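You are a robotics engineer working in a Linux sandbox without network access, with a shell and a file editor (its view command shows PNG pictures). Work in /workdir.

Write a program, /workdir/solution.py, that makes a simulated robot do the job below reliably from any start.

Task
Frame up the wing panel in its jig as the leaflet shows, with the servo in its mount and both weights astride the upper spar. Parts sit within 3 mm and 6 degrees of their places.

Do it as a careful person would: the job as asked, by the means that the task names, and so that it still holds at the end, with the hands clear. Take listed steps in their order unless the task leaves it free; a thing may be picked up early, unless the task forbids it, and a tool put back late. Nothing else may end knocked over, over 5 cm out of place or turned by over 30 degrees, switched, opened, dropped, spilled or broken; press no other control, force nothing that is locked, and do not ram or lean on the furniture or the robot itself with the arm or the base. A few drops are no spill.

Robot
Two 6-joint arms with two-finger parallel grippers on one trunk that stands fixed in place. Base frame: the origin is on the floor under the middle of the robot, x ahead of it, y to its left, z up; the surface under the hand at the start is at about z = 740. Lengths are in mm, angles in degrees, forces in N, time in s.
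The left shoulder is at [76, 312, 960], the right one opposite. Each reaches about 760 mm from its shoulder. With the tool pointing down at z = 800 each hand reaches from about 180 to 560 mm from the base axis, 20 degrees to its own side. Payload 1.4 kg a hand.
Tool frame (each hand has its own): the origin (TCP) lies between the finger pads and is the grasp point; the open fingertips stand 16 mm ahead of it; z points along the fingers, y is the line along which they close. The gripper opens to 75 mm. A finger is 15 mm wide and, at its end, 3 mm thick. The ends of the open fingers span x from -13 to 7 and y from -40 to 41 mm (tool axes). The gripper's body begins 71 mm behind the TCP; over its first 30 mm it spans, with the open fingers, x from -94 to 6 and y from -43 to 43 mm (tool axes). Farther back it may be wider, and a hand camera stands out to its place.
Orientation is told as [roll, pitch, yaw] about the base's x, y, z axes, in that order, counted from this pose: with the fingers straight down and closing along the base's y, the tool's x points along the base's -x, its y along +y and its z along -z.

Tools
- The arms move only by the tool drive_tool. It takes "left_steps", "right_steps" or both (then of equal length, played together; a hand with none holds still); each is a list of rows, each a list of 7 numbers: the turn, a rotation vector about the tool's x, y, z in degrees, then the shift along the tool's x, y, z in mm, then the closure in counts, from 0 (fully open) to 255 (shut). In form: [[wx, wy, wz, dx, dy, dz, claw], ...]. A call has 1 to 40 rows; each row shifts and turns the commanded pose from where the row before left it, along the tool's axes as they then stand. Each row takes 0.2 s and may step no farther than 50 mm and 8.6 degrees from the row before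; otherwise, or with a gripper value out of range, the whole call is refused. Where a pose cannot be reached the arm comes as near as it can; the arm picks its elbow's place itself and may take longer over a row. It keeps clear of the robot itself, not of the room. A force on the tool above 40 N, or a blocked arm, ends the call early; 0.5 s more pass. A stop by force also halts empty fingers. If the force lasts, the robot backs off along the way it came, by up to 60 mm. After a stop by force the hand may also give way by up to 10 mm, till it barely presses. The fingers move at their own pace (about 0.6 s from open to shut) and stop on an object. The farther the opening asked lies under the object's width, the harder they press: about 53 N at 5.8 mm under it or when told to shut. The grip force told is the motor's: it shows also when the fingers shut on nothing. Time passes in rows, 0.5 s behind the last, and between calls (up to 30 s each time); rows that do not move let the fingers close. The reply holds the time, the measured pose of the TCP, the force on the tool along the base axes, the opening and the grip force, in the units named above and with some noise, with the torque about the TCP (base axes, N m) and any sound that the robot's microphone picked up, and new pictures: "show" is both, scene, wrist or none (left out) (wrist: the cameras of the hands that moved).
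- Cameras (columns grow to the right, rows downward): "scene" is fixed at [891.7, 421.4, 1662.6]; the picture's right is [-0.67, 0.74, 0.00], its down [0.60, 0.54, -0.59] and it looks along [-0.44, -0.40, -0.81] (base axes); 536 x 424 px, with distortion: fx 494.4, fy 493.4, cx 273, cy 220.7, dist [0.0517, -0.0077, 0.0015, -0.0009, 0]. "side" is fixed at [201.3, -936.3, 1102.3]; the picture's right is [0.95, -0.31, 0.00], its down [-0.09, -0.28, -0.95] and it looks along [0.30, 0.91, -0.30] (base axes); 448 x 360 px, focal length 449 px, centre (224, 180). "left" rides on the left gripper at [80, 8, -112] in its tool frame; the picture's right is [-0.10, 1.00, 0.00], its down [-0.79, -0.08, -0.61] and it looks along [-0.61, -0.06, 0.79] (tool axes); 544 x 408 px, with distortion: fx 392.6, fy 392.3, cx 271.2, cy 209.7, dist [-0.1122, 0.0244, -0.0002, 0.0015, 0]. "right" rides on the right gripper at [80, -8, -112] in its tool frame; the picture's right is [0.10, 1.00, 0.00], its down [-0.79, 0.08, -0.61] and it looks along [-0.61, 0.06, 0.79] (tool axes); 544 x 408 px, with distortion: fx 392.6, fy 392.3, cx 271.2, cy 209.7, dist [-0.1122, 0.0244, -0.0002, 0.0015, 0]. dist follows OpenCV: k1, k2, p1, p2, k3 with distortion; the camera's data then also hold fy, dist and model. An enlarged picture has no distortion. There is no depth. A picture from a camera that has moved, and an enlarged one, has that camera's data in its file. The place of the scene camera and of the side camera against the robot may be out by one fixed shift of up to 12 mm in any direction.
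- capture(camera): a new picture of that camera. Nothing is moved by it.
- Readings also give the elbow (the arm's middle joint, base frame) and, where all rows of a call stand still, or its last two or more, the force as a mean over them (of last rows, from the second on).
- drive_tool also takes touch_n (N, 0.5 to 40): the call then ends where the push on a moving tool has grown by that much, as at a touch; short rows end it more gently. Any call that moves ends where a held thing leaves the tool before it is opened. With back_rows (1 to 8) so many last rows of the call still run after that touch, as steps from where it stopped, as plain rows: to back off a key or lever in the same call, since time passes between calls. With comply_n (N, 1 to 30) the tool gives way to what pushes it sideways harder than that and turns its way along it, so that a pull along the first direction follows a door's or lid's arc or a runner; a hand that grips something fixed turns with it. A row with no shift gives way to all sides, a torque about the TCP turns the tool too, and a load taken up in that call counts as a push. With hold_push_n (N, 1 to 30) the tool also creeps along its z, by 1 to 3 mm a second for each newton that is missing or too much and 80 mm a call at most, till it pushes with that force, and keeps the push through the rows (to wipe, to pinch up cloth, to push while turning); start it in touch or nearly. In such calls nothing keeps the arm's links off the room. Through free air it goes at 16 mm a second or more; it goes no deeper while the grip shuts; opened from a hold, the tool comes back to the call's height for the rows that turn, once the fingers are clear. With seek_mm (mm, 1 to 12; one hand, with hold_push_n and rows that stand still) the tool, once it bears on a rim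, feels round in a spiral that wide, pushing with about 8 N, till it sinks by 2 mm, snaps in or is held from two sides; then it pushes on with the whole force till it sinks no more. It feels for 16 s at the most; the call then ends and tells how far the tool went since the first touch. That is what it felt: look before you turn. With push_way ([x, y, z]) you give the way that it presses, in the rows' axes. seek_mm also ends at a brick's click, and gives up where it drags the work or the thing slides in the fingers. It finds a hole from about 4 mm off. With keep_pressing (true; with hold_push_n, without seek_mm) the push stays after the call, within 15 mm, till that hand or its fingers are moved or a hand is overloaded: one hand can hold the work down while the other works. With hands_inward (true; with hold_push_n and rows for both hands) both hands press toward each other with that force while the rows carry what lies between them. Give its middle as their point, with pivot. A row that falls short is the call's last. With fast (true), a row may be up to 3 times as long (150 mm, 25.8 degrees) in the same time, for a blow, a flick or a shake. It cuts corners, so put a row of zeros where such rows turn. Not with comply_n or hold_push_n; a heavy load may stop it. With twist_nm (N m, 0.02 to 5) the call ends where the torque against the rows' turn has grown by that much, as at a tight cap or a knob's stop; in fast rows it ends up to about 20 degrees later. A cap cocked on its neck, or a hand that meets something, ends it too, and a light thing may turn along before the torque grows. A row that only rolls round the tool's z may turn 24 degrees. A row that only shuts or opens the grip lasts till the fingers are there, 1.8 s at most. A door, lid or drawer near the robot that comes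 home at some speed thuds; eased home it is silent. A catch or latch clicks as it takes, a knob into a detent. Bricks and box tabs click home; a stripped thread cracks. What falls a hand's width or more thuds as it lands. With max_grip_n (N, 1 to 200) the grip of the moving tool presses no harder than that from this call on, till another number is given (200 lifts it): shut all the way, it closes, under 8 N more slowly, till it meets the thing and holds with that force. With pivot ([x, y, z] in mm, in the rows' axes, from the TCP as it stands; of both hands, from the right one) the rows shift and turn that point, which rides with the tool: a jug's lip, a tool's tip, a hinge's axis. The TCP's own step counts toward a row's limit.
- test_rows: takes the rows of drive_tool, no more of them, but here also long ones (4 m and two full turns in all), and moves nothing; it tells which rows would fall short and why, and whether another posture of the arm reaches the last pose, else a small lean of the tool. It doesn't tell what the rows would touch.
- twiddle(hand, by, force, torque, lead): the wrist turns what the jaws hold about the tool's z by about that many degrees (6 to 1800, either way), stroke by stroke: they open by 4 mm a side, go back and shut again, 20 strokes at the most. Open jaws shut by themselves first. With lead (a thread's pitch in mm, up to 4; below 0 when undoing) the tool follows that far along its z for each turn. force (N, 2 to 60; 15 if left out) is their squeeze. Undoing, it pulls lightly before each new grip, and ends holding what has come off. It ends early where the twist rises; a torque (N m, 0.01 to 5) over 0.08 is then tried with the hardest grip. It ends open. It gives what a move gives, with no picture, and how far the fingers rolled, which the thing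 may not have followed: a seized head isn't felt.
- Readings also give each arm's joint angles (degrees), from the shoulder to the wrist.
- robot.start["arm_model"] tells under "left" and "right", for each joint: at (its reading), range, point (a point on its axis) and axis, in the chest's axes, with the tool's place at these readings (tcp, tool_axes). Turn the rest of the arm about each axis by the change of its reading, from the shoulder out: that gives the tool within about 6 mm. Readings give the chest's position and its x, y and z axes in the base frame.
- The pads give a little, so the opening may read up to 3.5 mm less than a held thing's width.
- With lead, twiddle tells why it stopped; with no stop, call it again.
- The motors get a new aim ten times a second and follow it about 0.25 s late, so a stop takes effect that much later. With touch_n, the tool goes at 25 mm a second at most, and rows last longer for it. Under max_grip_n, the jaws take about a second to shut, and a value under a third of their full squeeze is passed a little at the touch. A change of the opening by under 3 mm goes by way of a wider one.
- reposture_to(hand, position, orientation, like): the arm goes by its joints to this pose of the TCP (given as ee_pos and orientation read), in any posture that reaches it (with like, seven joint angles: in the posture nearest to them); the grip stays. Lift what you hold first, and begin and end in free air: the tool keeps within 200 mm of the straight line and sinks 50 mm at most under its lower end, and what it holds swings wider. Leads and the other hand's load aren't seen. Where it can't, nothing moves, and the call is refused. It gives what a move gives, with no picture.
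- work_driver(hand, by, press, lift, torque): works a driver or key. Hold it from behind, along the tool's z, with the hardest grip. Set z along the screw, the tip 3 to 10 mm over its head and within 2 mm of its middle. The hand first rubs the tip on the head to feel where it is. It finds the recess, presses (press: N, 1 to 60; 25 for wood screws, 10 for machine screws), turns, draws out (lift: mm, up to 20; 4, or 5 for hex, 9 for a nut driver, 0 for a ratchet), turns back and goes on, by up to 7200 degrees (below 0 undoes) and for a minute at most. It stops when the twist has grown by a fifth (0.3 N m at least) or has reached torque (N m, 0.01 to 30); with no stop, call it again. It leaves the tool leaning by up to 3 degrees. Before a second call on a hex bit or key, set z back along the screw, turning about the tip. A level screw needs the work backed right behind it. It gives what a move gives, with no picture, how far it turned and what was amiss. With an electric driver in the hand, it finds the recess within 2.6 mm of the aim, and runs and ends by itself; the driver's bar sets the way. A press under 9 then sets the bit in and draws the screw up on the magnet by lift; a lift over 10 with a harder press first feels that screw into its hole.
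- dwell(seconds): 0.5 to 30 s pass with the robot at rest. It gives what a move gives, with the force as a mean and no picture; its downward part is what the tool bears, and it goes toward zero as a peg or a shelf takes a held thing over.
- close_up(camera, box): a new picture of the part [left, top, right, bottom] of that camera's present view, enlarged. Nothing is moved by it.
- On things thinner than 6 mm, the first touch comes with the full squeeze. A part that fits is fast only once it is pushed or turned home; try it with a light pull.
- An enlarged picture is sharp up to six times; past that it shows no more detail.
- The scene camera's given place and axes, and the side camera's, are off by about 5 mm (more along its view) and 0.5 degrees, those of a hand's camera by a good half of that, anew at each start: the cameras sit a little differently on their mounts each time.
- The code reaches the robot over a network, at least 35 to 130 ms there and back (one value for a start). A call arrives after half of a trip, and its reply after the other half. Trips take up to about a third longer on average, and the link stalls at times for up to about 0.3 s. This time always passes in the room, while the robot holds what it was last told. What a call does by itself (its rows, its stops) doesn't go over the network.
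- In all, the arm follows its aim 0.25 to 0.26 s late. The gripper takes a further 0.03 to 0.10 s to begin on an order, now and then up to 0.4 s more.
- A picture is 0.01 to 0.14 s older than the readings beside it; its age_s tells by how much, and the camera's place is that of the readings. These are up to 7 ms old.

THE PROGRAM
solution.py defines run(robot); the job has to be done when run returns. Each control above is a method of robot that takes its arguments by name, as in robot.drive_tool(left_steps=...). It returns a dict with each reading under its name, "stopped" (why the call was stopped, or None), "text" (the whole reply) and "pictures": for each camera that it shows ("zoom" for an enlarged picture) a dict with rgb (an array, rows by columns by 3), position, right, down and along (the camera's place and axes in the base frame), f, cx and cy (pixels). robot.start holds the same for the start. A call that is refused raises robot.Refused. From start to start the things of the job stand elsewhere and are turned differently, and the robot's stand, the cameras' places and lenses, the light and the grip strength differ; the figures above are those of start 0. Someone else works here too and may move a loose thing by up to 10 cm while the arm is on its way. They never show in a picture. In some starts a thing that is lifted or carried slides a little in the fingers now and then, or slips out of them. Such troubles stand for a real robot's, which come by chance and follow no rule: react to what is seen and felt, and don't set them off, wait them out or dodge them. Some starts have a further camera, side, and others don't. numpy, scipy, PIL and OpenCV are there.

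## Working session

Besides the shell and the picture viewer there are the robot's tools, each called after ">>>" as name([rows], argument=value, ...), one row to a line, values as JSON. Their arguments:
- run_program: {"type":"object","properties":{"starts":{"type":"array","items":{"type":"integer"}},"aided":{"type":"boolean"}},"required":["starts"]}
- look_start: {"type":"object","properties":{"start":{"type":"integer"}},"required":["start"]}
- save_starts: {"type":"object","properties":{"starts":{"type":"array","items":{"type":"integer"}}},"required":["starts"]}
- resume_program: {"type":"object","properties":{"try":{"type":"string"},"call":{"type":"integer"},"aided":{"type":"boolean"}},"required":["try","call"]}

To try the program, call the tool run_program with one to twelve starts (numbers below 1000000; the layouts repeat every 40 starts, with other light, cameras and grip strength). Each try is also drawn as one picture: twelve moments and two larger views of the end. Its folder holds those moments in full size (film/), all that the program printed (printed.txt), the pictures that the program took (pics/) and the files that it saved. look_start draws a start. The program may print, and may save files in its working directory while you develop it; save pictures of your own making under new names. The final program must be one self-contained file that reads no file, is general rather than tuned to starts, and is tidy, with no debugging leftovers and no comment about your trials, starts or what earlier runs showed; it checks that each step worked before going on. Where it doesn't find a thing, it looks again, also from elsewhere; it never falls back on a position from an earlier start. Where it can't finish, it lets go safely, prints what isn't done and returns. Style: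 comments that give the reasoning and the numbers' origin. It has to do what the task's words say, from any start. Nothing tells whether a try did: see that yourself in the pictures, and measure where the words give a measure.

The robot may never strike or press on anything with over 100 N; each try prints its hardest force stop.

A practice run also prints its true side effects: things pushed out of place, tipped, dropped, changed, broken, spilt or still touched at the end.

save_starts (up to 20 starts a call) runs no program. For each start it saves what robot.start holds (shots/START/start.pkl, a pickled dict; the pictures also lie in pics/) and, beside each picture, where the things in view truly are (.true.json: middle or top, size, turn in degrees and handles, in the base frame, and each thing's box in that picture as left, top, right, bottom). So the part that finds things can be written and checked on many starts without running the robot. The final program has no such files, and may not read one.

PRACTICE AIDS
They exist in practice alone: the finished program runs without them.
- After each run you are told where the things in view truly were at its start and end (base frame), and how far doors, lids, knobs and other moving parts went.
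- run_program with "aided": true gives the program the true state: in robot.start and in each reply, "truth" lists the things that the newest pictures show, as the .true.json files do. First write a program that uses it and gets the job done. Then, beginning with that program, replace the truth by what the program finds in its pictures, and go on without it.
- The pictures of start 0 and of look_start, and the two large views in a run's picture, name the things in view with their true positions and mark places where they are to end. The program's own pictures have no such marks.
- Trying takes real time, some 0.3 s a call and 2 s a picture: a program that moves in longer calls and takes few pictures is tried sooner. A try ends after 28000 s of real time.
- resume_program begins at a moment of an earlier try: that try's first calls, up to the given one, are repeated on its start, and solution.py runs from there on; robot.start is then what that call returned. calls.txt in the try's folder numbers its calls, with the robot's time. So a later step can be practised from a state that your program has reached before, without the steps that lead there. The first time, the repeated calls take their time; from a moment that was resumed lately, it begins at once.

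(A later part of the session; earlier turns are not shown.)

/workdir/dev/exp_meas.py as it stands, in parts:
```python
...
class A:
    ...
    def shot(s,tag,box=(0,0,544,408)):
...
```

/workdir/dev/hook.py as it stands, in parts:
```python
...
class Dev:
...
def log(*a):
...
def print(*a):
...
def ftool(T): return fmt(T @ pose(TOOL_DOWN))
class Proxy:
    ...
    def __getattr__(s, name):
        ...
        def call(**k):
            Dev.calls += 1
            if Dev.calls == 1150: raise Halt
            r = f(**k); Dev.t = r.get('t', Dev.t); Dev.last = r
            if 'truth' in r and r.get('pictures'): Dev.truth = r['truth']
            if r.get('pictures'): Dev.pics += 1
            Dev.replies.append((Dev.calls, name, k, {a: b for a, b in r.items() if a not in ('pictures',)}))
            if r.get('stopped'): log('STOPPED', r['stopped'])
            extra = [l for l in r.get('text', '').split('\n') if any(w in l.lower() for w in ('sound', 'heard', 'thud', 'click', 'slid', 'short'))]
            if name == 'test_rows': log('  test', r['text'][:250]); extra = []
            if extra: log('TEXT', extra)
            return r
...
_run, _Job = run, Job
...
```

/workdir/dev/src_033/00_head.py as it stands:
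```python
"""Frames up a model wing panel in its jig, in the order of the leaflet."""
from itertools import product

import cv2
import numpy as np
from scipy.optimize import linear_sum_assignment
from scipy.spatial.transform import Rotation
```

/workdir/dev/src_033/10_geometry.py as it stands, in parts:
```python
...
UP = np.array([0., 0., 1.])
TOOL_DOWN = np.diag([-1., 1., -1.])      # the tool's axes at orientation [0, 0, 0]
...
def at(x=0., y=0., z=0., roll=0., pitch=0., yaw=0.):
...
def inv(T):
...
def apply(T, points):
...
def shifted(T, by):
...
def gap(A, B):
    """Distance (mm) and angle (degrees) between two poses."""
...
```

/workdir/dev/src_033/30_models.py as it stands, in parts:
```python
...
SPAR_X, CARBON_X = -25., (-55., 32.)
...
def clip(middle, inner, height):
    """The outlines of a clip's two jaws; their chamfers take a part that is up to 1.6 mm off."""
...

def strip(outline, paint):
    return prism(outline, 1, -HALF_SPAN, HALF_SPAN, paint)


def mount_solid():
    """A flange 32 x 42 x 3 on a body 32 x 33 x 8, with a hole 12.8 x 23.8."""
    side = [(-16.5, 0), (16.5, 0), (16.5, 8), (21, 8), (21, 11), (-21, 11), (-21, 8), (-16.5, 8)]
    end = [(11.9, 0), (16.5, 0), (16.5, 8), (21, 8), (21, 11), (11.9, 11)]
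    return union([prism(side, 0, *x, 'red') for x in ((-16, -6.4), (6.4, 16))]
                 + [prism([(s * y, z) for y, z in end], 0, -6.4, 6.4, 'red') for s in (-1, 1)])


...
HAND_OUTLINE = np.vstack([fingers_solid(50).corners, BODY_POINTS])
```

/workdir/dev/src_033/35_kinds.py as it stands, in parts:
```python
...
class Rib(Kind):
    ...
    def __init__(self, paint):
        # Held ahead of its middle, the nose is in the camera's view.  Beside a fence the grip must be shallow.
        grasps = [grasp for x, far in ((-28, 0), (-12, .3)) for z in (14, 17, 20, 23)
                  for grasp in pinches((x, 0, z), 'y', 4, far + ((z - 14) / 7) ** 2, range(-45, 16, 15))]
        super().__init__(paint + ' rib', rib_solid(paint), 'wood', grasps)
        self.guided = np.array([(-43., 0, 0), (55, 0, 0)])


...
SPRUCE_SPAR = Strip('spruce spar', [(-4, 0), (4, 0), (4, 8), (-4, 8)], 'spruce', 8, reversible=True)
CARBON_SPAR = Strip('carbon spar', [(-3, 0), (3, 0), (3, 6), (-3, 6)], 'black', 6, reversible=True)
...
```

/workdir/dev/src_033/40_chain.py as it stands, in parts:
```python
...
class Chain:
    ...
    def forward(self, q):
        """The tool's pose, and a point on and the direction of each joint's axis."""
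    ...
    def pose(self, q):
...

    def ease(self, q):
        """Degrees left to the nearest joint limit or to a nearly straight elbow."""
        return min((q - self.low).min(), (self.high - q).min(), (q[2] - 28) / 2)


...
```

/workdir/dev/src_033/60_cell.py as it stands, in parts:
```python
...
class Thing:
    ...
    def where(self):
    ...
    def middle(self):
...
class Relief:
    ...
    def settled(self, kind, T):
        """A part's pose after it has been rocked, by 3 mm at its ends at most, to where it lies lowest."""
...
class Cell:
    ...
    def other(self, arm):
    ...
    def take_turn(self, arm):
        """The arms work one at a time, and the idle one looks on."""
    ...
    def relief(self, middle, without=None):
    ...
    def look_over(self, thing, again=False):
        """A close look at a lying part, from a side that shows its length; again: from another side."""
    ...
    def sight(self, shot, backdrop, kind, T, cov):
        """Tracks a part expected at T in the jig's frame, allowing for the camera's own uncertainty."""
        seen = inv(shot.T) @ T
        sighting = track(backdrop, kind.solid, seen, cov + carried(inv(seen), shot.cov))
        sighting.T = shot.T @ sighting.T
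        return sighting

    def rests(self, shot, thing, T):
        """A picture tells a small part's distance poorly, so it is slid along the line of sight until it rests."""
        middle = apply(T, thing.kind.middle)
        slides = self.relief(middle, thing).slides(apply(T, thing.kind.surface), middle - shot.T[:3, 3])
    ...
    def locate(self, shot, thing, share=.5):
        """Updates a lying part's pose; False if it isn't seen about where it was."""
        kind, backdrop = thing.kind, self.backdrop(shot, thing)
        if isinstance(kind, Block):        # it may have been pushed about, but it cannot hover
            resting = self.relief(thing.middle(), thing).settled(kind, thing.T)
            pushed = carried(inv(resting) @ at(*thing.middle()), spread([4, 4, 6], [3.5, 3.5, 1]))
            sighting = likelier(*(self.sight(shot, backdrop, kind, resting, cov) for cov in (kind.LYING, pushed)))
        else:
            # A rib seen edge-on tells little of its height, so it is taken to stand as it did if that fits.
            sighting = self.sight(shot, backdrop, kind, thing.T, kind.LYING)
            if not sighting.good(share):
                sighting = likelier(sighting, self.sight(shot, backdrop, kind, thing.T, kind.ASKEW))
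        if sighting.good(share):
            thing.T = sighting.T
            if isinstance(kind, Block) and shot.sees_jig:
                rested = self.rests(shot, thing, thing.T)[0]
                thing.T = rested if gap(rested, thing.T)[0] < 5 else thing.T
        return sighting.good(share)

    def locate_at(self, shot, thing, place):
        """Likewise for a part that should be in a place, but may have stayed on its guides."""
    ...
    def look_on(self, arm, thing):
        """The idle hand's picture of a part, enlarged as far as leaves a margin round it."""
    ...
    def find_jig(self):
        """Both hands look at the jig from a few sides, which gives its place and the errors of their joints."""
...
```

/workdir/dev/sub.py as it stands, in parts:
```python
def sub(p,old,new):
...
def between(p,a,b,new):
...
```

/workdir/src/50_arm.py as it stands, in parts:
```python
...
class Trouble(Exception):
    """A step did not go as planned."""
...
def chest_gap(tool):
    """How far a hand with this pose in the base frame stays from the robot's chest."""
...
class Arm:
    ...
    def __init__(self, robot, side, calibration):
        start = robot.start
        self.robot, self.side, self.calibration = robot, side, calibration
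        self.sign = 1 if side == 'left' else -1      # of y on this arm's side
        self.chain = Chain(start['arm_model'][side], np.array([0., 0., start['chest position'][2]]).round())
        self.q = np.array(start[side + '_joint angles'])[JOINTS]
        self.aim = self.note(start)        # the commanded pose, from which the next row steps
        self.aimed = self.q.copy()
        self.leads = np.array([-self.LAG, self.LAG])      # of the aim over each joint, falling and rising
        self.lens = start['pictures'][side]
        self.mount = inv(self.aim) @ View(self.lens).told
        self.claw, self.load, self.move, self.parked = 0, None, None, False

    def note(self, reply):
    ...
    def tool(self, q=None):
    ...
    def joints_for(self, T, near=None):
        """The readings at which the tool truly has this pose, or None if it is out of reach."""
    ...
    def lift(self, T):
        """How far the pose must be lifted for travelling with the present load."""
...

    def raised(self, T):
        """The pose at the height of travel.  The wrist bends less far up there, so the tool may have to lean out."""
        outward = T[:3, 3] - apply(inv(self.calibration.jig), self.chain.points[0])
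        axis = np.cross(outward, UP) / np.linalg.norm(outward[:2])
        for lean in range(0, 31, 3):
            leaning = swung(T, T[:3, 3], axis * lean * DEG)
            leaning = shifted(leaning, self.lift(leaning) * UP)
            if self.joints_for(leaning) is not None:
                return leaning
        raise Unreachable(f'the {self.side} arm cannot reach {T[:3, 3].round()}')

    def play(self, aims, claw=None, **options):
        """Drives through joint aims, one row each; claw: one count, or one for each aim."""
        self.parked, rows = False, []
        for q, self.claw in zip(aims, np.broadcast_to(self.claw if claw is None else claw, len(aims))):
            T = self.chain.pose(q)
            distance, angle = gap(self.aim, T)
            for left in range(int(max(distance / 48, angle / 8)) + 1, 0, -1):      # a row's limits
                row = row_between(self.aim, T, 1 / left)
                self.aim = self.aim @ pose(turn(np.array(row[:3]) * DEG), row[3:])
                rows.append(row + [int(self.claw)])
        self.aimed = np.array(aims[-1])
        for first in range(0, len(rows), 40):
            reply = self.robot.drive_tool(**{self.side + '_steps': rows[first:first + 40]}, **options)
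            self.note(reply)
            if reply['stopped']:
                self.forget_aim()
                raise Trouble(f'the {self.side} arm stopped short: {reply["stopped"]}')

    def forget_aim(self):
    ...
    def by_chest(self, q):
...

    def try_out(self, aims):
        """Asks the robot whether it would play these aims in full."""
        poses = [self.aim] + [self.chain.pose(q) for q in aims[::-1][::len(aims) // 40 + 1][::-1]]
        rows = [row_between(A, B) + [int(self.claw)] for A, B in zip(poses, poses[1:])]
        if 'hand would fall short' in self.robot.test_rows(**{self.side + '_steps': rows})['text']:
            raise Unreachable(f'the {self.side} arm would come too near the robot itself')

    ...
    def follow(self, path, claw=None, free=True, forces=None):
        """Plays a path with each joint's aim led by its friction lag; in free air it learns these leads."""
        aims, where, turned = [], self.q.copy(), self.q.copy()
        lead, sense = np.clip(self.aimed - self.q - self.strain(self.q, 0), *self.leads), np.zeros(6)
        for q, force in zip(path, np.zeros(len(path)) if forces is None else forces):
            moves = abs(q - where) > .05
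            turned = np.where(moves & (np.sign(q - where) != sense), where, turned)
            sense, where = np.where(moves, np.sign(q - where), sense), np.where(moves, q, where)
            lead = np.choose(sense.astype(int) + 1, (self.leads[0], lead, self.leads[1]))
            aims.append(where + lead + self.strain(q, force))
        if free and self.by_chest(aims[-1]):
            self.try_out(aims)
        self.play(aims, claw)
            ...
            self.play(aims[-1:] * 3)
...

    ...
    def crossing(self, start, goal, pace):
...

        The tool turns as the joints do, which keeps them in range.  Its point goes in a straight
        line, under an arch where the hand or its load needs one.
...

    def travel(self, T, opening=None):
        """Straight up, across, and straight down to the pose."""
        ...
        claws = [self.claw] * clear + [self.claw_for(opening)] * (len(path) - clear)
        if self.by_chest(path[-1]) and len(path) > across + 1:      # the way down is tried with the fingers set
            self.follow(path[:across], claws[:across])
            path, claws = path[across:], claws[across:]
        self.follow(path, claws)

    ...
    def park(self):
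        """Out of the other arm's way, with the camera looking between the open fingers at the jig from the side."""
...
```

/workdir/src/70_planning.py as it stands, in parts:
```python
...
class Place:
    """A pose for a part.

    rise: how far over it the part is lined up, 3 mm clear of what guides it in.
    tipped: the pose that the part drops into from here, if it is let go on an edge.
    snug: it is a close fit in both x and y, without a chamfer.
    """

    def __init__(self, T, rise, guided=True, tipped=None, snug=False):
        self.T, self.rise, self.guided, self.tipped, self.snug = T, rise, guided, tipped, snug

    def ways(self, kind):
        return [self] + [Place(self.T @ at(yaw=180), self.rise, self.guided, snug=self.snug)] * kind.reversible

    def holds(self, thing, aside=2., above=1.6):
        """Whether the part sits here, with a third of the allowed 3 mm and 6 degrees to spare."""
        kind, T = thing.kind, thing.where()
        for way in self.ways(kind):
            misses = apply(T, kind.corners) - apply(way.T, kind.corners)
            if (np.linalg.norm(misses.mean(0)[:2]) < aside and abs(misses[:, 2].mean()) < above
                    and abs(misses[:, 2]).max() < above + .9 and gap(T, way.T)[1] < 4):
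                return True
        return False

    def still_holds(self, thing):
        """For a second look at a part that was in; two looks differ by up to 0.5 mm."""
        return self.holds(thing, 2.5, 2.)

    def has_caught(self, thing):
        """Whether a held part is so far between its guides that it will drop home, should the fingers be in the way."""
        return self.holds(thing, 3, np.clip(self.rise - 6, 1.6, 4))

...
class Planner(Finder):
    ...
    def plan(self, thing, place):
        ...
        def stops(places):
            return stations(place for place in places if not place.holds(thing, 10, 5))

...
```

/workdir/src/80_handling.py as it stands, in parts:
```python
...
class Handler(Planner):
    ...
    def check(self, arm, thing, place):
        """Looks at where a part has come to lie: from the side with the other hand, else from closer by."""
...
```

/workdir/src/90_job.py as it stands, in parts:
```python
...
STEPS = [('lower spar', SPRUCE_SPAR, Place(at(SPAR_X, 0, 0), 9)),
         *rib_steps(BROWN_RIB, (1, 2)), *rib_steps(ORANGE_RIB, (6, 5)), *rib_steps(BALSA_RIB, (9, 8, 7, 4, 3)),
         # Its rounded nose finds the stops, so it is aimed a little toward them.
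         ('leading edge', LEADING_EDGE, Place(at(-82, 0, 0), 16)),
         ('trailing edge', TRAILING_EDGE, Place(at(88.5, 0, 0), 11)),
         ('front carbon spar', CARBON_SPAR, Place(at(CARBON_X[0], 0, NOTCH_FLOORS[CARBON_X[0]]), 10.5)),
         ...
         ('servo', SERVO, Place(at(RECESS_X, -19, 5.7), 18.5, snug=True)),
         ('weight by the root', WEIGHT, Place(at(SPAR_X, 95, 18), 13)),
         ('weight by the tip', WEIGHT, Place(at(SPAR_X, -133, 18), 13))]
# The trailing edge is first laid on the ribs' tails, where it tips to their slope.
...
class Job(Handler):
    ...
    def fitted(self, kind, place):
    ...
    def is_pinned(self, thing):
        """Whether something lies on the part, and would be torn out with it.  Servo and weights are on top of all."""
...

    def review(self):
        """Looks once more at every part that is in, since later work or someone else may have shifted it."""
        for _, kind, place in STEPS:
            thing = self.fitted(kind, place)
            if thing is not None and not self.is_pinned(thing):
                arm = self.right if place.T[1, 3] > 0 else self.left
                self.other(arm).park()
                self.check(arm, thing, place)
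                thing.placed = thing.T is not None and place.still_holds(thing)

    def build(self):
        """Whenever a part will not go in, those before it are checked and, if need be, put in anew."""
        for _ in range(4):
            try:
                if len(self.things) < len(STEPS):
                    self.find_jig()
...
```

```bash
cd /workdir; cp -r src dev/src_036; cat > /tmp/e1.py <<'E'
exec(open('dev/sub.py').read())
sub('40_chain.py','''    def ease(self, q):
        """Degrees left to the nearest joint limit or to a nearly straight elbow."""
        return min((q - self.low).min(), (self.high - q).min(), (q[2] - 28) / 2)
''','''    def fold_gap(self, q):
        """How far the hand stays from its own upper arm, to whose axis test_rows lets it come within 50 mm."""
        T, points, _ = self.forward(q)
        hand, upper = apply(T, HAND_OUTLINE) - points[1], points[2] - points[1]
        along = np.clip(hand @ upper / (upper @ upper), 0, 1)
        return np.linalg.norm(hand - np.outer(along, upper), axis=1).min() - 50

    def ease(self, q):
        """Degrees left to the nearest joint limit or to a nearly straight elbow, or mm left to the upper arm."""
        return min((q - self.low).min(), (self.high - q).min(), (q[2] - 28) / 2, self.fold_gap(q))
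''')
sub('50_arm.py','''        self.aimed = self.q.copy()
''','''        self.aimed, self.astray = self.q.copy(), False      # the aim's joints, and whether the aim is only a guess
''')
between('50_arm.py',"            if reply['stopped']:\n","    def try_out(",'''            if reply['stopped'] or 'out of reach' in reply['text']:
                self.forget_aim(astray=not reply['stopped'])
                raise Trouble(f'the {self.side} arm stopped short: {reply["stopped"] or "out of reach"}')

    def forget_aim(self, astray):
        """What the robot has not played is lost from its command.  After a stop that is the measured pose."""
        self.aimed, self.aim, self.astray = self.q.copy(), self.chain.pose(self.q), self.astray or astray

    def renew_aim(self):
        """In free air: sends the arm to its aim outright, so that the robot's command is known again."""
        orientation = Rotation.from_matrix(self.aim[:3, :3] @ TOOL_DOWN).as_euler('xyz', degrees=True)
        with suppress(self.robot.Refused):
            self.note(self.robot.reposture_to(hand=self.side, position=self.aim[:3, 3].tolist(),
                                              orientation=orientation.tolist(),
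                                              like=np.insert(self.aimed, 2, 0).tolist()))
            self.astray = False

    def by_body(self, q):
        return chest_gap(self.chain.pose(q)) < 50 or self.chain.fold_gap(q) < 12

''')
sub('00_head.py','from itertools import product','from contextlib import suppress\nfrom itertools import product')
sub('50_arm.py','if free and self.by_chest(aims[-1]):','if free and self.by_body(aims[-1]):')
sub('50_arm.py','''                self.forget_aim()
            raise Trouble(f'the {self.side} arm was held up')
        if free:                           # a stop scatters by 0.15 degrees, so each one counts for a fifth''','''                self.forget_aim(astray=True)
            raise Trouble(f'the {self.side} arm was held up')
        if free and not self.astray:       # a stop scatters by 0.15 degrees, so each one counts for a fifth''')
between('50_arm.py','''        The tool turns as the joints do, which keeps''','''    def travel(''','''        The tool turns as the joints do, which keeps them in range.  Its point goes in a straight line, but
        under an arch where the hand or its load needs one, and in a bow where the arm would fold too tightly.
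        """
        A, B = self.tool(start), self.tool(goal)
        distance, angle = gap(A, B)
        rows = int(np.ceil(max(distance / pace, max(angle, abs(goal - start).max()) / 5) * 1.5 + .5))
        shares = .5 - .5 * np.cos(np.pi * np.arange(1, rows) / rows)
        joints, paths = [start + (goal - start) * share for share in shares], []
        enough = min(8, self.chain.fold_gap(start) - 1, self.chain.fold_gap(goal) - 1)
        for bow in 0, 40, 80, 120:
            aside = bow * self.outward((A + B)[:3, 3] / 2)
            poses = [pose(self.tool(q)[:3, :3], A[:3, 3] + (B - A)[:3, 3] * share + aside * np.sin(np.pi * share))
                     for q, share in zip(joints, shares)]
            lifts = [self.lift(T) for T in poses]
            arch = [max(lift - 15 * abs(i - k) for k, lift in enumerate(lifts)) for i in range(len(lifts))]
            on_line = [self.joints_for(shifted(T, UP * lift), q) for T, lift, q in zip(poses, arch, joints)]
            path = [q if found is None else found for q, found in zip(joints, on_line)] + [goal]
            paths.append((min(map(self.chain.fold_gap, path)), path))
            if paths[-1][0] > enough:
                break
        return max(paths, key=lambda item: item[0])[1]

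''')
sub('50_arm.py','''    def raised(self, T):
        """The pose at the height of travel.  The wrist bends less far up there, so the tool may have to lean out."""
        outward = T[:3, 3] - apply(inv(self.calibration.jig), self.chain.points[0])
        axis = np.cross(outward, UP) / np.linalg.norm(outward[:2])
''','''    def outward(self, point):
        """The level direction from the shoulder to a point."""
        way = (point - apply(inv(self.calibration.jig), self.chain.points[0])) * (1, 1, 0)
        return way / np.linalg.norm(way)

    def raised(self, T):
        """The pose at the height of travel.  The wrist bends less far up there, so the tool may have to lean out."""
        axis = np.cross(self.outward(T[:3, 3]), UP)
''')
sub('50_arm.py','''        if self.by_chest(path[-1]) and len(path) > across + 1:      # the way down is tried with the fingers set
            self.follow(path[:across], claws[:across])
''','''        # Near the body the way down is tried out first, with the fingers set and the command known.
        if self.astray or len(path) > across + 1 and any(map(self.by_body, path)):
            self.follow(path[:across], claws[:across])
            if self.astray:
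                self.renew_aim()
''')
sub('35_kinds.py',"for z in (14, 17, 20, 23)","for z in (14, 17, 23)")
sub('35_kinds.py',"# Held ahead of its middle, the nose is in the camera's view.  Beside a fence the grip must be shallow.",
"# Held ahead of its middle, the nose is in the camera's view.  Beside a fence the fingers must stay\n        # high on its chamfer, or the outer one drags the rib over as it leaves.")
# acceptance
between('70_planning.py','    rise: how far over it','    def still_holds','''    rise: how far over it the part is lined up, 3 mm clear of what guides it in.
    tipped: the pose that the part drops into from here, if it is let go on an edge.
    snug: it is a close fit in both x and y, without a chamfer.
    aside: how far off sideways the part may seem.  Guides hold a part that is down between them to 1 mm,
    so only one that can slide along them needs a margin on the allowed 3 mm.
    """

    def __init__(self, T, rise, guided=True, tipped=None, snug=False, aside=3.):
        self.T, self.rise, self.guided, self.tipped, self.snug, self.aside = T, rise, guided, tipped, snug, aside

    def ways(self, kind):
        return [self] + [Place(self.T @ at(yaw=180), self.rise, self.guided, snug=self.snug)] * kind.reversible

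    def near(self, thing, aside, above):
        """Whether the part is within so many mm of here, and turned by two thirds of the allowed 6 degrees at most."""
        kind, T = thing.kind, thing.where()
        for way in self.ways(kind):
            misses = apply(T, kind.corners) - apply(way.T, kind.corners)
            if (np.linalg.norm(misses.mean(0)[:2]) < aside and abs(misses[:, 2].mean()) < above
                    and abs(misses[:, 2]).max() < above + .9 and gap(T, way.T)[1] < 4):
                return True
        return False

    def holds(self, thing):
        return self.near(thing, self.aside if self.guided else 2, 1.6)

''')
sub('70_planning.py','return self.holds(thing, 2.5, 2.)','return self.near(thing, self.aside + .5, 2.)')
sub('70_planning.py','return self.holds(thing, 3, np.clip','return self.near(thing, 3, np.clip')
sub('70_planning.py','place.holds(thing, 10, 5)','place.near(thing, 10, 5)')
sub('90_job.py','Place(at(SPAR_X, 95, 18), 13))','Place(at(SPAR_X, 95, 18), 13, aside=2))')
sub('90_job.py','Place(at(SPAR_X, -133, 18), 13))','Place(at(SPAR_X, -133, 18), 13, aside=2))')
sub('60_cell.py','''        sighting.T = shot.T @ sighting.T
        return sighting
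''','''        sighting.T = shot.T @ sighting.T
        if kind in (SPRUCE_SPAR, CARBON_SPAR):     # a square bar looks much the same rolled, and rests on a face
            roll = np.degrees(np.arctan2(sighting.T[2, 0], sighting.T[2, 2]))
            sighting.T = sighting.T @ at(*kind.middle, pitch=roll) @ at(*-kind.middle)
        return sighting
''')
sub('60_cell.py','''            resting = self.relief(thing.middle(), thing).settled(kind, thing.T)
''','''            resting = self.relief(thing.middle(), thing).settled(kind, thing.T)
            resting = resting if gap(resting, thing.T)[0] < 5 else thing.T      # else it is down in a close fit
''')
between('90_job.py','    def review(self):','    def build(self):','''    def review(self):
        """Looks once more at every part that is in, since later work or someone else may have shifted it."""
        for _, kind, place in STEPS:
            thing = self.fitted(kind, place)
            if thing is not None:
                arm, last = self.right if place.T[1, 3] > 0 else self.left, thing.T
                self.other(arm).park()
                if not self.is_pinned(thing):
                    self.check(arm, thing, place)
                elif self.locate_at(self.look_on(arm, thing), thing, place) and not place.still_holds(thing):
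                    if not self.locate_at(self.look_over(thing), thing, place):
                        thing.T = last     # others hide too much of it to tell
                thing.placed = thing.T is not None and place.still_holds(thing)

''')
between('30_models.py','def strip(outline, paint):','def mount_solid','')
E
python3 /tmp/e1.py; cat dev/sub.py; grep -n "by_chest\|forget_aim\|\.holds(" src/*.py dev/*.py | grep -v "^dev/src" | cut -c1-150; sed -i 's/Dev.calls == 1150/Dev.calls == 900/' dev/hook.py; cat dev/build.py; cat dev/probe_fold.py | head -40
```

```text
def sub(p,old,new):
    s=open('/workdir/src/'+p).read(); assert s.count(old)==1,(p,old,s.count(old)); open('/workdir/src/'+p,'w').write(s.replace(old,new))
def between(p,a,b,new):
    s=open('/workdir/src/'+p).read(); i=s.index(a); j=s.index(b,i) if b else len(s); open('/workdir/src/'+p,'w').write(s[:i]+new+s[j:])
src/50_arm.py:139:                self.forget_aim(astray=not reply['stopped'])
src/50_arm.py:142:    def forget_aim(self, astray):
src/50_arm.py:192:                self.forget_aim(astray=True)
src/80_handling.py:164:        if self.locate_at(self.look_on(arm, thing), thing, place) and place.holds(thing):
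src/90_job.py:122:                thing.placed = place.holds(thing)
dev/fake.py:132:builtins.print('in place:',sum(any(b.kind is k and p.holds(_T(b)) for b in bodies) for _,k,p in STEPS),'of',len(STEPS))
"""build.py [final] | [stop=K] [resume=runs/NNN_startS:K]"""
import sys, glob, pickle, base64, zlib
o=dict(a.split('=') if '=' in a else (a,1) for a in sys.argv[1:])
src=''.join(open(f).read() for f in sorted(glob.glob('/workdir/src/*.py')))
if 'final' not in o:
    res=''
    if 'resume' in o:
        d,k=o['resume'].split(':'); F=pickle.load(open(d+'/files.pkl','rb')); blob=pickle.loads(F['%04d.snap'%int(k[1:])])['job'] if k[0]=='c' else F['step%02d.state'%int(k)]
        res=base64.b64encode(zlib.compress(pickle.dumps((blob,F['true_jig'])))).decode(); print('resume at call',pickle.loads(blob)['calls'])
    src+='\nSTOP_AT=%d\nRESUME=%r\n'%(int(o.get('stop',99)),res)+open('/workdir/dev/hook.py').read()
    if 'extra' in o: src+=open(o['extra']).read()
open('/workdir/solution.py','w').write(src); compile(src,'s','exec')
def run(robot):
    import pickle, re
    job = _Job(robot); arm = job.left; out = []
    def rows_for(qs):
        rows, now = [], arm.aim
        for q in qs:
            T = arm.chain.pose(q); rows.append(row_between(now, T) + [0]); now = T
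        return rows
    for q0 in (-30, 10, 50):
        for q1 in (-35, -20, -5, 10, 25):
            for pitch, q4 in ((-40, 90), (-20, 90), (0, 90), (-20, 55), (-20, 125)):
                qs = [np.array([q0, q1, q2, 180 + pitch - q1 - q2, q4, q0 - 20]) for q2 in np.arange(104, 170, 2.)]
                qs = [q for q in qs if arm.chain.ease(q) > 1]
                if not qs: continue
                pre = [arm.q + (qs[0] - arm.q) * s for s in (.25, .5, .75)]
                try: text = robot.test_rows(left_steps=rows_for(pre + qs))['text']
                except robot.Refused as e: text = 'REFUSED ' + str(e)
                m = re.search(r'\(row (\d+): ([^;]*)', text)
                i = int(m[1]) - 4 if m else None
                out.append((q0, q1, pitch, q4, None if i is None else qs[max(i, 0)], m[2] if m else text[:30], qs[-1], None if i is None else chest_gap(arm.chain.pose(qs[max(i, 0)]))))
    pickle.dump(dict(out=out, low=arm.chain.low, high=arm.chain.high), open('probe.pkl', 'wb'))
```

```bash
cd /workdir; cat > /tmp/e2.py <<'E'
exec(open('dev/sub.py').read())
sub('70_planning.py',"        return [self] + [Place(self.T @ at(yaw=180), self.rise, self.guided, snug=self.snug)] * kind.reversible",
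"        other = Place(self.T @ at(yaw=180), self.rise, self.guided, snug=self.snug, aside=self.aside)\n        return [self] + [other] * kind.reversible")
E
python3 /tmp/e2.py; cat > dev/probe_renew.py <<'E'
def _build(self):
    self.find_jig()
    arm = self.left
    def say(tag): log('PROBE', tag, ftool(arm.tool()), 'aim-q', np.round(arm.aimed - arm.q, 2).tolist(), 'astray', arm.astray)
    P = at(-20, 100, 110, 0, -15, 0) @ pose(TOOL_DOWN)
    self.take_turn(arm).travel(P); say('at P')
    t = Dev.t; arm.astray = True; arm.renew_aim(); say('renewed'); log('PROBE', Dev.t - t, Dev.last['text'][:300])
    arm.park(); say('parked')
    arm.travel(P); say('at P')
    q0 = arm.q.copy(); q1 = np.array([20., -30, 150, 35, 68, 9])
    try:
        arm.follow([q0 + (q1 - q0) * s for s in np.linspace(0, 1, 20)] + [q1 + (q0 - q1) * s for s in np.linspace(0, 1, 15)], free=False)
    except Trouble as e: print(e)
    say('after fold')
    arm.park(); say('parked'); log('PROBE', Dev.replies[-2][1], Dev.replies[-2][3]['text'][:200])
    arm.travel(P); say('at P')
    arm.park(); say('parked')
    arm.travel(P); say('at P')
    raise Halt
_Job.build = _build
E
python3 dev/build.py extra=dev/probe_renew.py
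```

```text
(no output)
```

>>> run_program(starts=[65])

```text
start 65: the program ran to its end; ended at 101 s after 27 calls; force stops 0; side effects: none; picture: runs/038_start65/film.png
truly, at the start (base frame, mm): brown root rib middle [402.0, 147.0, 766.0], turned -90.0 degrees; brown root rib middle [402.0, 287.0, 766.0], turned -90.0 degrees; balsa rib middle [402.0, 315.0, 766.0], turned -90.0 degrees; balsa rib middle [402.0, 91.0, 766.0], turned -90.0 degrees; orange servo rib middle [402.0, 231.0, 766.0], turned -90.0 degrees; orange servo rib middle [402.0, 119.0, 766.0], turned -90.0 degrees; balsa rib middle [402.0, 203.0, 766.0], turned -90.0 degrees; balsa rib middle [402.0, 259.0, 766.0], turned -90.0 degrees; balsa rib middle [402.0, 175.0, 766.0], turned -90.0 degrees; spruce spar middle [332.0, -332.0, 768.0], turned 0.0 degrees; spruce spar middle [332.0, -406.0, 768.0], turned 0.0 degrees; carbon spar middle [332.0, -369.0, 767.0], turned 0.0 degrees; carbon spar middle [332.0, -443.0, 767.0], turned 0.0 degrees; leading edge strip middle [332.0, -480.0, 770.0], turned 0.0 degrees; trailing edge strip middle [332.0, -524.0, 768.0], turned 0.0 degrees; servo mount middle [173.0, 150.0, 757.0], turned -88.0 degrees
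truly, at the end (base frame, mm): brown root rib middle [402.0, 147.0, 766.0], turned -90.0 degrees; brown root rib middle [402.0, 287.0, 766.0], turned -90.0 degrees; balsa rib middle [402.0, 315.0, 766.0], turned -90.0 degrees; balsa rib middle [402.0, 91.0, 766.0], turned -90.0 degrees; orange servo rib middle [402.0, 231.0, 766.0], turned -90.0 degrees; orange servo rib middle [402.0, 119.0, 766.0], turned -90.0 degrees; balsa rib middle [402.0, 203.0, 766.0], turned -90.0 degrees; balsa rib middle [402.0, 259.0, 766.0], turned -90.0 degrees; balsa rib middle [402.0, 175.0, 766.0], turned -90.0 degrees; spruce spar middle [332.0, -332.0, 768.0], turned 0.0 degrees; spruce spar middle [332.0, -406.0, 768.0], turned 0.0 degrees; carbon spar middle [332.0, -369.0, 767.0], turned 0.0 degrees; carbon spar middle [332.0, -443.0, 767.0], turned 0.0 degrees; leading edge strip middle [332.0, -480.0, 770.0], turned 0.0 degrees; trailing edge strip middle [332.0, -524.0, 768.0], turned 0.0 degrees; servo mount middle [173.0, 150.0, 757.0], turned -88.0 degrees
[20] the left arm stopped short: out of reach
[27] halted
calls 27 pics 8 t 100 real 109
```

```bash
cd /workdir; grep -E "PROBE|miss|TEXT|PRINT|test" -A0 runs/038_start65/log.txt | cut -c1-330; grep -A6 "PROBE [0-9]" runs/038_start65/log.txt | cut -c1-200 | head -20; cat runs/038_start65/calls.txt | sed -n 12,30p | cut -c1-150
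```

```text
  16   43.8/51 PROBE at P (-19.7 98.6 112.0|-0.1 -15.1 -0.1) aim-q [0.05, 0.21, 0.26, -0.06, 0.13, 0.29] astray False
  17   44.6/53 PROBE renewed (-19.5 98.6 112.4|-0.1 -15.2 0.0) aim-q [0.07, 0.2, 0.37, -0.17, 0.11, 0.21] astray False
  17   44.6/53 PROBE 0.8000000000000043 t: 44.6
--
  18   52.1/60 PROBE parked (-111.7 400.5 171.1|0.3 -40.3 -45.0) aim-q [0.45, 0.26, 0.07, -0.28, 0.09, 0.21] astray False
--
  19   59.6/69 PROBE at P (-21.8 99.8 109.4|-0.2 -15.1 -0.2) aim-q [0.02, 0.7, -0.86, 0.63, 0.33, 0.29] astray False
  20   64.0/74 TEXT ["left hand out of reach, approached as far as the arm can: row 19 (row 19: the arm would meet the robot's body; short by 4.0 mm and 1.0 degrees)"]
  20   64.0/74 PRINT the left arm stopped short: out of reach
  20   64.0/74 PROBE after fold (-140.5 285.2 133.0|-20.0 -19.0 -14.2) aim-q [0.0, 0.0, 0.0, 0.0, 0.0, 0.0] astray True
--
  23   70.5/81 PROBE parked (-110.2 400.4 168.6|-0.5 -39.7 -44.7) aim-q [0.22, -0.18, -0.17, -0.32, 0.2, 0.46] astray False
  23   70.5/81 PROBE reposture_to t: 69.7
--
  24   78.1/87 PROBE at P (-20.8 99.0 110.2|-0.4 -15.1 0.0) aim-q [0.05, 0.58, -0.63, 0.63, 0.44, 0.19] astray False
--
  25   85.5/94 PROBE parked (-111.0 400.3 169.8|-0.2 -39.7 -44.7) aim-q [0.03, -0.41, 0.2, -0.02, -0.31, -0.08] astray False
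--
  26   93.0/102 PROBE at P (-19.6 99.5 109.9|-0.3 -15.2 0.0) aim-q [0.16, 0.5, -0.56, 0.65, 0.35, 0.3] astray False
--
  27  100.5/109 PRINT halted
  17   44.6/53 PROBE 0.8000000000000043 t: 44.6
left_ee_pos: [344.8, -22.8, 882.6]
left_orientation: [-5.0, -14.9, 4.8]
left_ft_force: [1.9, -2.4, 0.9]
left_torque: [0.03, 0.04, 0.01]
left_gripper_width: 36.0
left_grip_force: 0.0
12 32.9 s close_up
13 33.1 s close_up
14 38.1 s drive_tool
15 38.2 s close_up
16 43.8 s drive_tool
17 44.6 s reposture_to
18 52.1 s drive_tool
19 59.6 s drive_tool
20 64.0 s drive_tool
21 68.9 s drive_tool
22 69.7 s reposture_to
23 70.5 s drive_tool
24 78.1 s drive_tool
25 85.5 s drive_tool
26 93.0 s drive_tool
27 100.5 s drive_tool
```

```bash
cd /workdir; python3 dev/build.py; cat dev/tplan.py; (time python3 dev/tplan.py "[(367,-110),(417,-60),(517,-10)]" > /tmp/p1.txt 2>&1 &  python3 dev/tplan.py "[(417,-110),(417,-10),(467,-160),(467,40)]" > /tmp/p2.txt 2>&1; wait); sleep 5; cut -c1-150 /tmp/p1.txt | head -50
```

```text
import sys; sys.path.insert(0,'/workdir/dev')
from dv import *
order=[BALSA_RIB,ORANGE_RIB,BROWN_RIB,BALSA_RIB,BALSA_RIB,ORANGE_RIB,BALSA_RIB,BROWN_RIB,BALSA_RIB]
def world(x,y):
    j=Job(Fake(0)); j.calibration.jig=at(x,y,766); j.calibration.state[:]=0
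    j.things=[Thing(k,at(35,yy,-14)) for k,yy in zip(order,RACK_SLOTS)]+[Thing(k,at(-35,yy,-2,yaw=90)) for k,yy in zip((SPRUCE_SPAR,CARBON_SPAR,SPRUCE_SPAR,CARBON_SPAR,LEADING_EDGE,TRAILING_EDGE),LANES)]
    j.things+=[Thing(MOUNT,at(-180,90,-14,yaw=50)),Thing(SERVO,at(-200,-100,-20,pitch=-90,yaw=10)),Thing(WEIGHT,at(-185,265,-14,yaw=30)),Thing(WEIGHT,at(-26,491,-26,yaw=100))]
    return j
def describe(m):
    t=m.grasp.tool@FINGERTIP; R=(m.place.T@m.grasp.tool)[:3,:3]@TOOL_DOWN; e=Rotation.from_matrix(R).as_euler('xyz',degrees=True)
    return '%s(%.0f,%.0f,%.1f)p%.0f y%.0f c%.1f%s'%(m.arm.side[0].upper(),*t[:3,3],e[1],e[2],m.cost,'' if m.final else '>%.0f,%.0f'%(m.place.T[0,3],m.place.T[1,3])+('T' if m.place.tipped is not None else ''))
if __name__=='__main__':
  for x,y in eval(sys.argv[1]):
    j=world(x,y); t0=time.time(); out=[]
    for name,kind,place in STEPS:
        th=min([t for t in j.things if t.kind is kind and not t.placed],key=lambda t:np.linalg.norm(t.T[:3,3]-place.T[:3,3])); o=[]
        for k in range(3):
            m=j.plan(th,ON_TAILS if kind is TRAILING_EDGE else place)
            if m.grasp is None: o.append('FAIL'); break
            m.final=any(gap(m.place.T,w.T)[0]<.1 for w in (ON_TAILS if kind is TRAILING_EDGE else place).ways(kind)); o.append(describe(m)); th.T=m.place.T if m.place.tipped is None else m.place.tipped
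            if m.final: break
        th.T=place.T; th.placed=True; out.append(name.replace(' rib in slot','')[:9]+':'+' '.join(o))
    print((x,y),round(time.time()-t0),'s',' | '.join(out))
(367, -110) 20 s lower spa:R(0,-19,3.0)p0 y90 c1.7 | brown 1:L(-28,0,17.0)p15 y0 c8.0 | brown 2:L(-28,0,14.0)p0 y0 c0.7 | orange 6:L(-12,0,14.0)p-30 y
(417, -60) 27 s lower spa:R(0,19,3.0)p0 y90 c1.7 | brown 1:L(-28,0,23.0)p-15 y0 c8.4 | brown 2:L(-28,0,14.0)p-15 y0 c0.8 | orange 6:L(-28,0,14.0)p-30 
(517, -10) 53 s lower spa:R(0,19,4.7)p-15 y90 c2.8 | brown 1:L(-28,0,23.0)p-15 y0 c8.7 | brown 2:L(-28,0,14.0)p-15 y0 c1.1 | orange 6:L(-28,0,14.0)p-3
real	1m40.519s
user	1m39.013s
sys	0m0.678s
```

```bash
cat /tmp/p1.txt /tmp/p2.txt
```

```text
(367, -110) 20 s lower spa:R(0,-19,3.0)p0 y90 c1.7 | brown 1:L(-28,0,17.0)p15 y0 c8.0 | brown 2:L(-28,0,14.0)p0 y0 c0.7 | orange 6:L(-12,0,14.0)p-30 y0 c2.4 | orange 5:L(-28,0,14.0)p-15 y0 c1.3 | balsa 9:R(-28,0,23.0)p-15 y0 c9.3 | balsa 8:L(-28,0,14.0)p0 y0 c0.9>0,76 R(-28,0,14.0)p0 y0 c0.8 | balsa 7:L(-12,0,14.0)p-45 y0 c4.5 | balsa 4:L(-28,0,14.0)p0 y0 c1.2 | balsa 3:L(-28,0,14.0)p0 y0 c0.9 | leading e:R(0,-57,1.2)p0 y-90 c10.2 | trailing :R(0,-19,-4.5)p0 y-90 c3.0 | front car:R(0,-19,-2.8)p-15 y90 c1.1 | rear carb:R(0,-19,-2.8)p-15 y90 c1.1 | upper spa:R(0,-19,-2.8)p-15 y90 c1.0 | servo mou:FAIL | servo:FAIL | weight by:L(7,0,14.2)p20 y0 c6.9>-150,135 R(-1,0,14.1)p10 y0 c2.0 | weight by:L(-0,-2,12.5)p-35 y-90 c7.2
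(417, -60) 27 s lower spa:R(0,19,3.0)p0 y90 c1.7 | brown 1:L(-28,0,23.0)p-15 y0 c8.4 | brown 2:L(-28,0,14.0)p-15 y0 c0.8 | orange 6:L(-28,0,14.0)p-30 y0 c1.4 | orange 5:L(-28,0,14.0)p-15 y0 c1.0 | balsa 9:L(-28,0,14.0)p-15 y0 c0.8>0,76 R(-28,0,23.0)p-15 y0 c8.6 | balsa 8:L(-28,0,17.0)p-45 y0 c2.8 | balsa 7:L(-28,0,14.0)p-30 y0 c1.8 | balsa 4:L(-28,0,14.0)p-15 y0 c0.9 | balsa 3:L(-28,0,14.0)p-15 y0 c0.8 | leading e:R(0,-19,-2.8)p15 y-90 c2.7>-14,0 R(0,-19,2.9)p-15 y90 c5.4 | trailing :R(0,-57,-4.5)p0 y-90 c3.7 | front car:R(0,-19,-2.8)p-15 y90 c0.8 | rear carb:R(0,-19,-2.8)p-15 y90 c0.9 | upper spa:R(0,-19,-2.8)p-15 y90 c0.8 | servo mou:R(0,0,6.0)p0 y90 c7.2 | servo:R(3,0,16.1)p5 y90 c12.4>-150,-92 R(1,0,13.8)p33 y90 c6.5>-150,-101T R(0,0,18.6)p15 y-90 c5.2 | weight by:L(0,0,14.0)p0 y0 c2.1 | weight by:L(-0,-2,12.7)p-40 y-90 c2.3
(517, -10) 53 s lower spa:R(0,19,4.7)p-15 y90 c2.8 | brown 1:L(-28,0,23.0)p-15 y0 c8.7 | brown 2:L(-28,0,14.0)p-15 y0 c1.1 | orange 6:L(-28,0,14.0)p-30 y0 c1.6 | orange 5:L(-28,0,14.0)p-30 y0 c1.4 | balsa 9:L(-28,0,14.0)p-30 y0 c1.3>0,38 R(-28,0,23.0)p-30 y0 c9.1 | balsa 8:L(-28,0,17.0)p-45 y0 c2.6 | balsa 7:L(-28,0,17.0)p-45 y0 c2.3 | balsa 4:L(-28,0,14.0)p-30 y0 c1.3 | balsa 3:L(-28,0,14.0)p-15 y0 c1.2 | leading e:R(0,-19,-4.5)p0 y-90 c2.6>-14,-38 R(0,-19,2.9)p-15 y90 c6.1 | trailing :R(0,19,-4.5)p0 y-90 c1.6>-25,-114 R(0,-19,0.1)p-45 y90 c7.1 | front car:R(0,19,-2.8)p-15 y90 c1.0 | rear carb:R(0,57,3.3)p-30 y90 c4.0 | upper spa:R(0,19,-2.8)p-15 y90 c1.3 | servo mou:R(0,0,6.1)p-20 y90 c6.8 | servo:L(0,0,16.0)p0 y-90 c4.9>-150,-2 R(2,0,13.3)p40 y135 c5.7>-150,-105 R(0,0,18.6)p15 y-90 c6.0 | weight by:L(-0,-1,12.0)p-10 y-90 c1.1 | weight by:L(-0,-2,12.9)p-45 y-90 c4.1
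(417, -110) 18 s lower spa:R(0,19,3.0)p0 y90 c1.7 | brown 1:L(-28,0,23.0)p-15 y0 c8.5 | brown 2:L(-28,0,14.0)p-15 y0 c0.8 | orange 6:R(-28,0,14.0)p-30 y0 c2.0 | orange 5:L(-28,0,14.0)p-30 y0 c1.5 | balsa 9:R(-28,0,23.0)p-30 y0 c9.4 | balsa 8:L(-28,0,14.0)p-15 y0 c0.9>0,76 R(-28,0,14.0)p-15 y0 c0.8 | balsa 7:L(-28,0,17.0)p-45 y0 c3.1 | balsa 4:L(-28,0,14.0)p-15 y0 c1.1 | balsa 3:L(-28,0,14.0)p-15 y0 c0.9 | leading e:R(0,-57,1.2)p0 y-90 c9.8 | trailing :R(0,-19,-4.5)p0 y-90 c2.8 | front car:R(0,-19,-2.8)p-15 y90 c0.7 | rear carb:R(0,-19,-2.8)p-15 y90 c0.9 | upper spa:R(0,-19,-2.8)p-15 y90 c0.8 | servo mou:R(0,0,6.0)p0 y90 c7.1 | servo:R(3,0,16.1)p5 y90 c12.4>-150,-32 R(1,0,13.8)p33 y-90 c6.5>-150,-109T R(0,0,18.5)p0 y90 c3.0 | weight by:L(0,0,14.0)p0 y0 c2.5 | weight by:L(-0,-2,12.9)p-45 y-90 c4.1
(417, -10) 32 s lower spa:R(0,19,3.0)p0 y90 c1.8 | brown 1:L(-28,0,23.0)p-15 y0 c8.4 | brown 2:L(-28,0,14.0)p-15 y0 c0.8 | orange 6:L(-28,0,14.0)p-15 y0 c1.0 | orange 5:L(-28,0,14.0)p-15 y0 c0.8 | balsa 9:L(-28,0,14.0)p-15 y0 c0.8>0,38 R(-28,0,23.0)p-15 y0 c8.6 | balsa 8:L(-28,0,14.0)p-30 y0 c1.6 | balsa 7:L(-28,0,14.0)p-15 y0 c1.3 | balsa 4:L(-28,0,14.0)p-15 y0 c0.8 | balsa 3:L(-28,0,14.0)p-15 y0 c0.8 | leading e:R(0,-19,-2.8)p15 y-90 c3.1>-14,-38 R(0,-19,2.9)p-15 y90 c5.5 | trailing :R(0,-57,-4.5)p0 y-90 c5.4 | front car:R(0,-19,-2.8)p-15 y90 c0.8 | rear carb:R(0,-19,-2.8)p-15 y90 c1.1 | upper spa:R(0,-19,-2.8)p-15 y90 c0.9 | servo mou:R(0,0,6.0)p0 y90 c7.4 | servo:R(3,0,16.1)p5 y90 c12.4>-150,-32 R(1,0,13.8)p33 y90 c6.6>-150,-101T L(0,0,11.0)p0 y-90 c2.3>-150,-15 | weight by:L(0,0,14.0)p0 y0 c2.0 | weight by:L(-0,-2,12.4)p-30 y-90 c1.7
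(467, -160) 21 s lower spa:R(0,19,3.0)p0 y90 c1.7 | brown 1:L(-28,0,23.0)p-15 y0 c8.9 | brown 2:L(-28,0,14.0)p-30 y0 c1.3 | orange 6:R(-28,0,14.0)p-30 y0 c1.6 | orange 5:L(-28,0,17.0)p-45 y0 c2.8 | balsa 9:R(-28,0,23.0)p-30 y0 c9.1 | balsa 8:L(-28,0,14.0)p-30 y0 c1.5>0,76 R(-28,0,14.0)p-15 y0 c0.8 | balsa 7:L(-28,0,14.0)p-30 y0 c1.5>0,76 R(-28,0,14.0)p-15 y0 c0.8 | balsa 4:L(-28,0,17.0)p-45 y0 c2.4 | balsa 3:L(-28,0,14.0)p-30 y0 c1.5 | leading e:R(0,-57,2.9)p-15 y-90 c6.9 | trailing :R(0,19,-4.5)p0 y-90 c2.8 | front car:R(0,19,-2.8)p-15 y90 c0.7 | rear carb:R(0,19,-2.8)p-15 y90 c0.9 | upper spa:R(0,19,-2.8)p-15 y90 c0.8 | servo mou:R(0,0,6.1)p-20 y90 c4.5 | servo:R(3,0,16.1)p5 y90 c11.3>-150,-92 R(1,0,14.2)p-43 y90 c5.7>-150,-19T R(0,0,18.5)p0 y90 c2.5 | weight by:L(-0,-1,12.2)p-20 y-90 c2.2 | weight by:L(-0,-2,12.4)p-30 y-90 c1.4>-150,-15 R(0,0,12.0)p0 y90 c0.7
(467, 40) 39 s lower spa:R(0,19,4.7)p-15 y90 c2.5 | brown 1:L(-28,0,23.0)p-15 y0 c8.4 | brown 2:L(-28,0,14.0)p-15 y0 c0.8 | orange 6:L(-28,0,14.0)p-15 y0 c1.0 | orange 5:L(-28,0,14.0)p-15 y0 c0.9 | balsa 9:L(-28,0,23.0)p-30 y0 c9.7 | balsa 8:L(-28,0,14.0)p-30 y0 c1.4 | balsa 7:L(-28,0,14.0)p-30 y0 c1.3 | balsa 4:L(-28,0,14.0)p-15 y0 c0.9 | balsa 3:L(-28,0,14.0)p-15 y0 c0.9 | leading e:R(0,-57,-4.5)p0 y-90 c2.9>-14,-76 R(0,-19,2.9)p-15 y90 c5.7 | trailing :R(0,19,-2.8)p-15 y90 c1.2>-25,0 L(0,19,-4.5)p0 y90 c4.5 | front car:R(0,19,-2.8)p-15 y90 c0.9 | rear carb:R(0,57,-2.8)p-15 y90 c2.7 | upper spa:R(0,19,-2.8)p-15 y90 c1.1 | servo mou:R(0,0,6.1)p-20 y90 c5.0 | servo:L(1,0,17.2)p-20 y-135 c7.0>-141,-36 R(2,0,13.3)p40 y135 c10.9>-150,-45 L(-0,-0,18.6)p-15 y-90 c4.6 | weight by:L(0,0,12.0)p0 y-90 c1.0 | weight by:L(-0,-2,12.4)p-30 y-90 c1.6
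```

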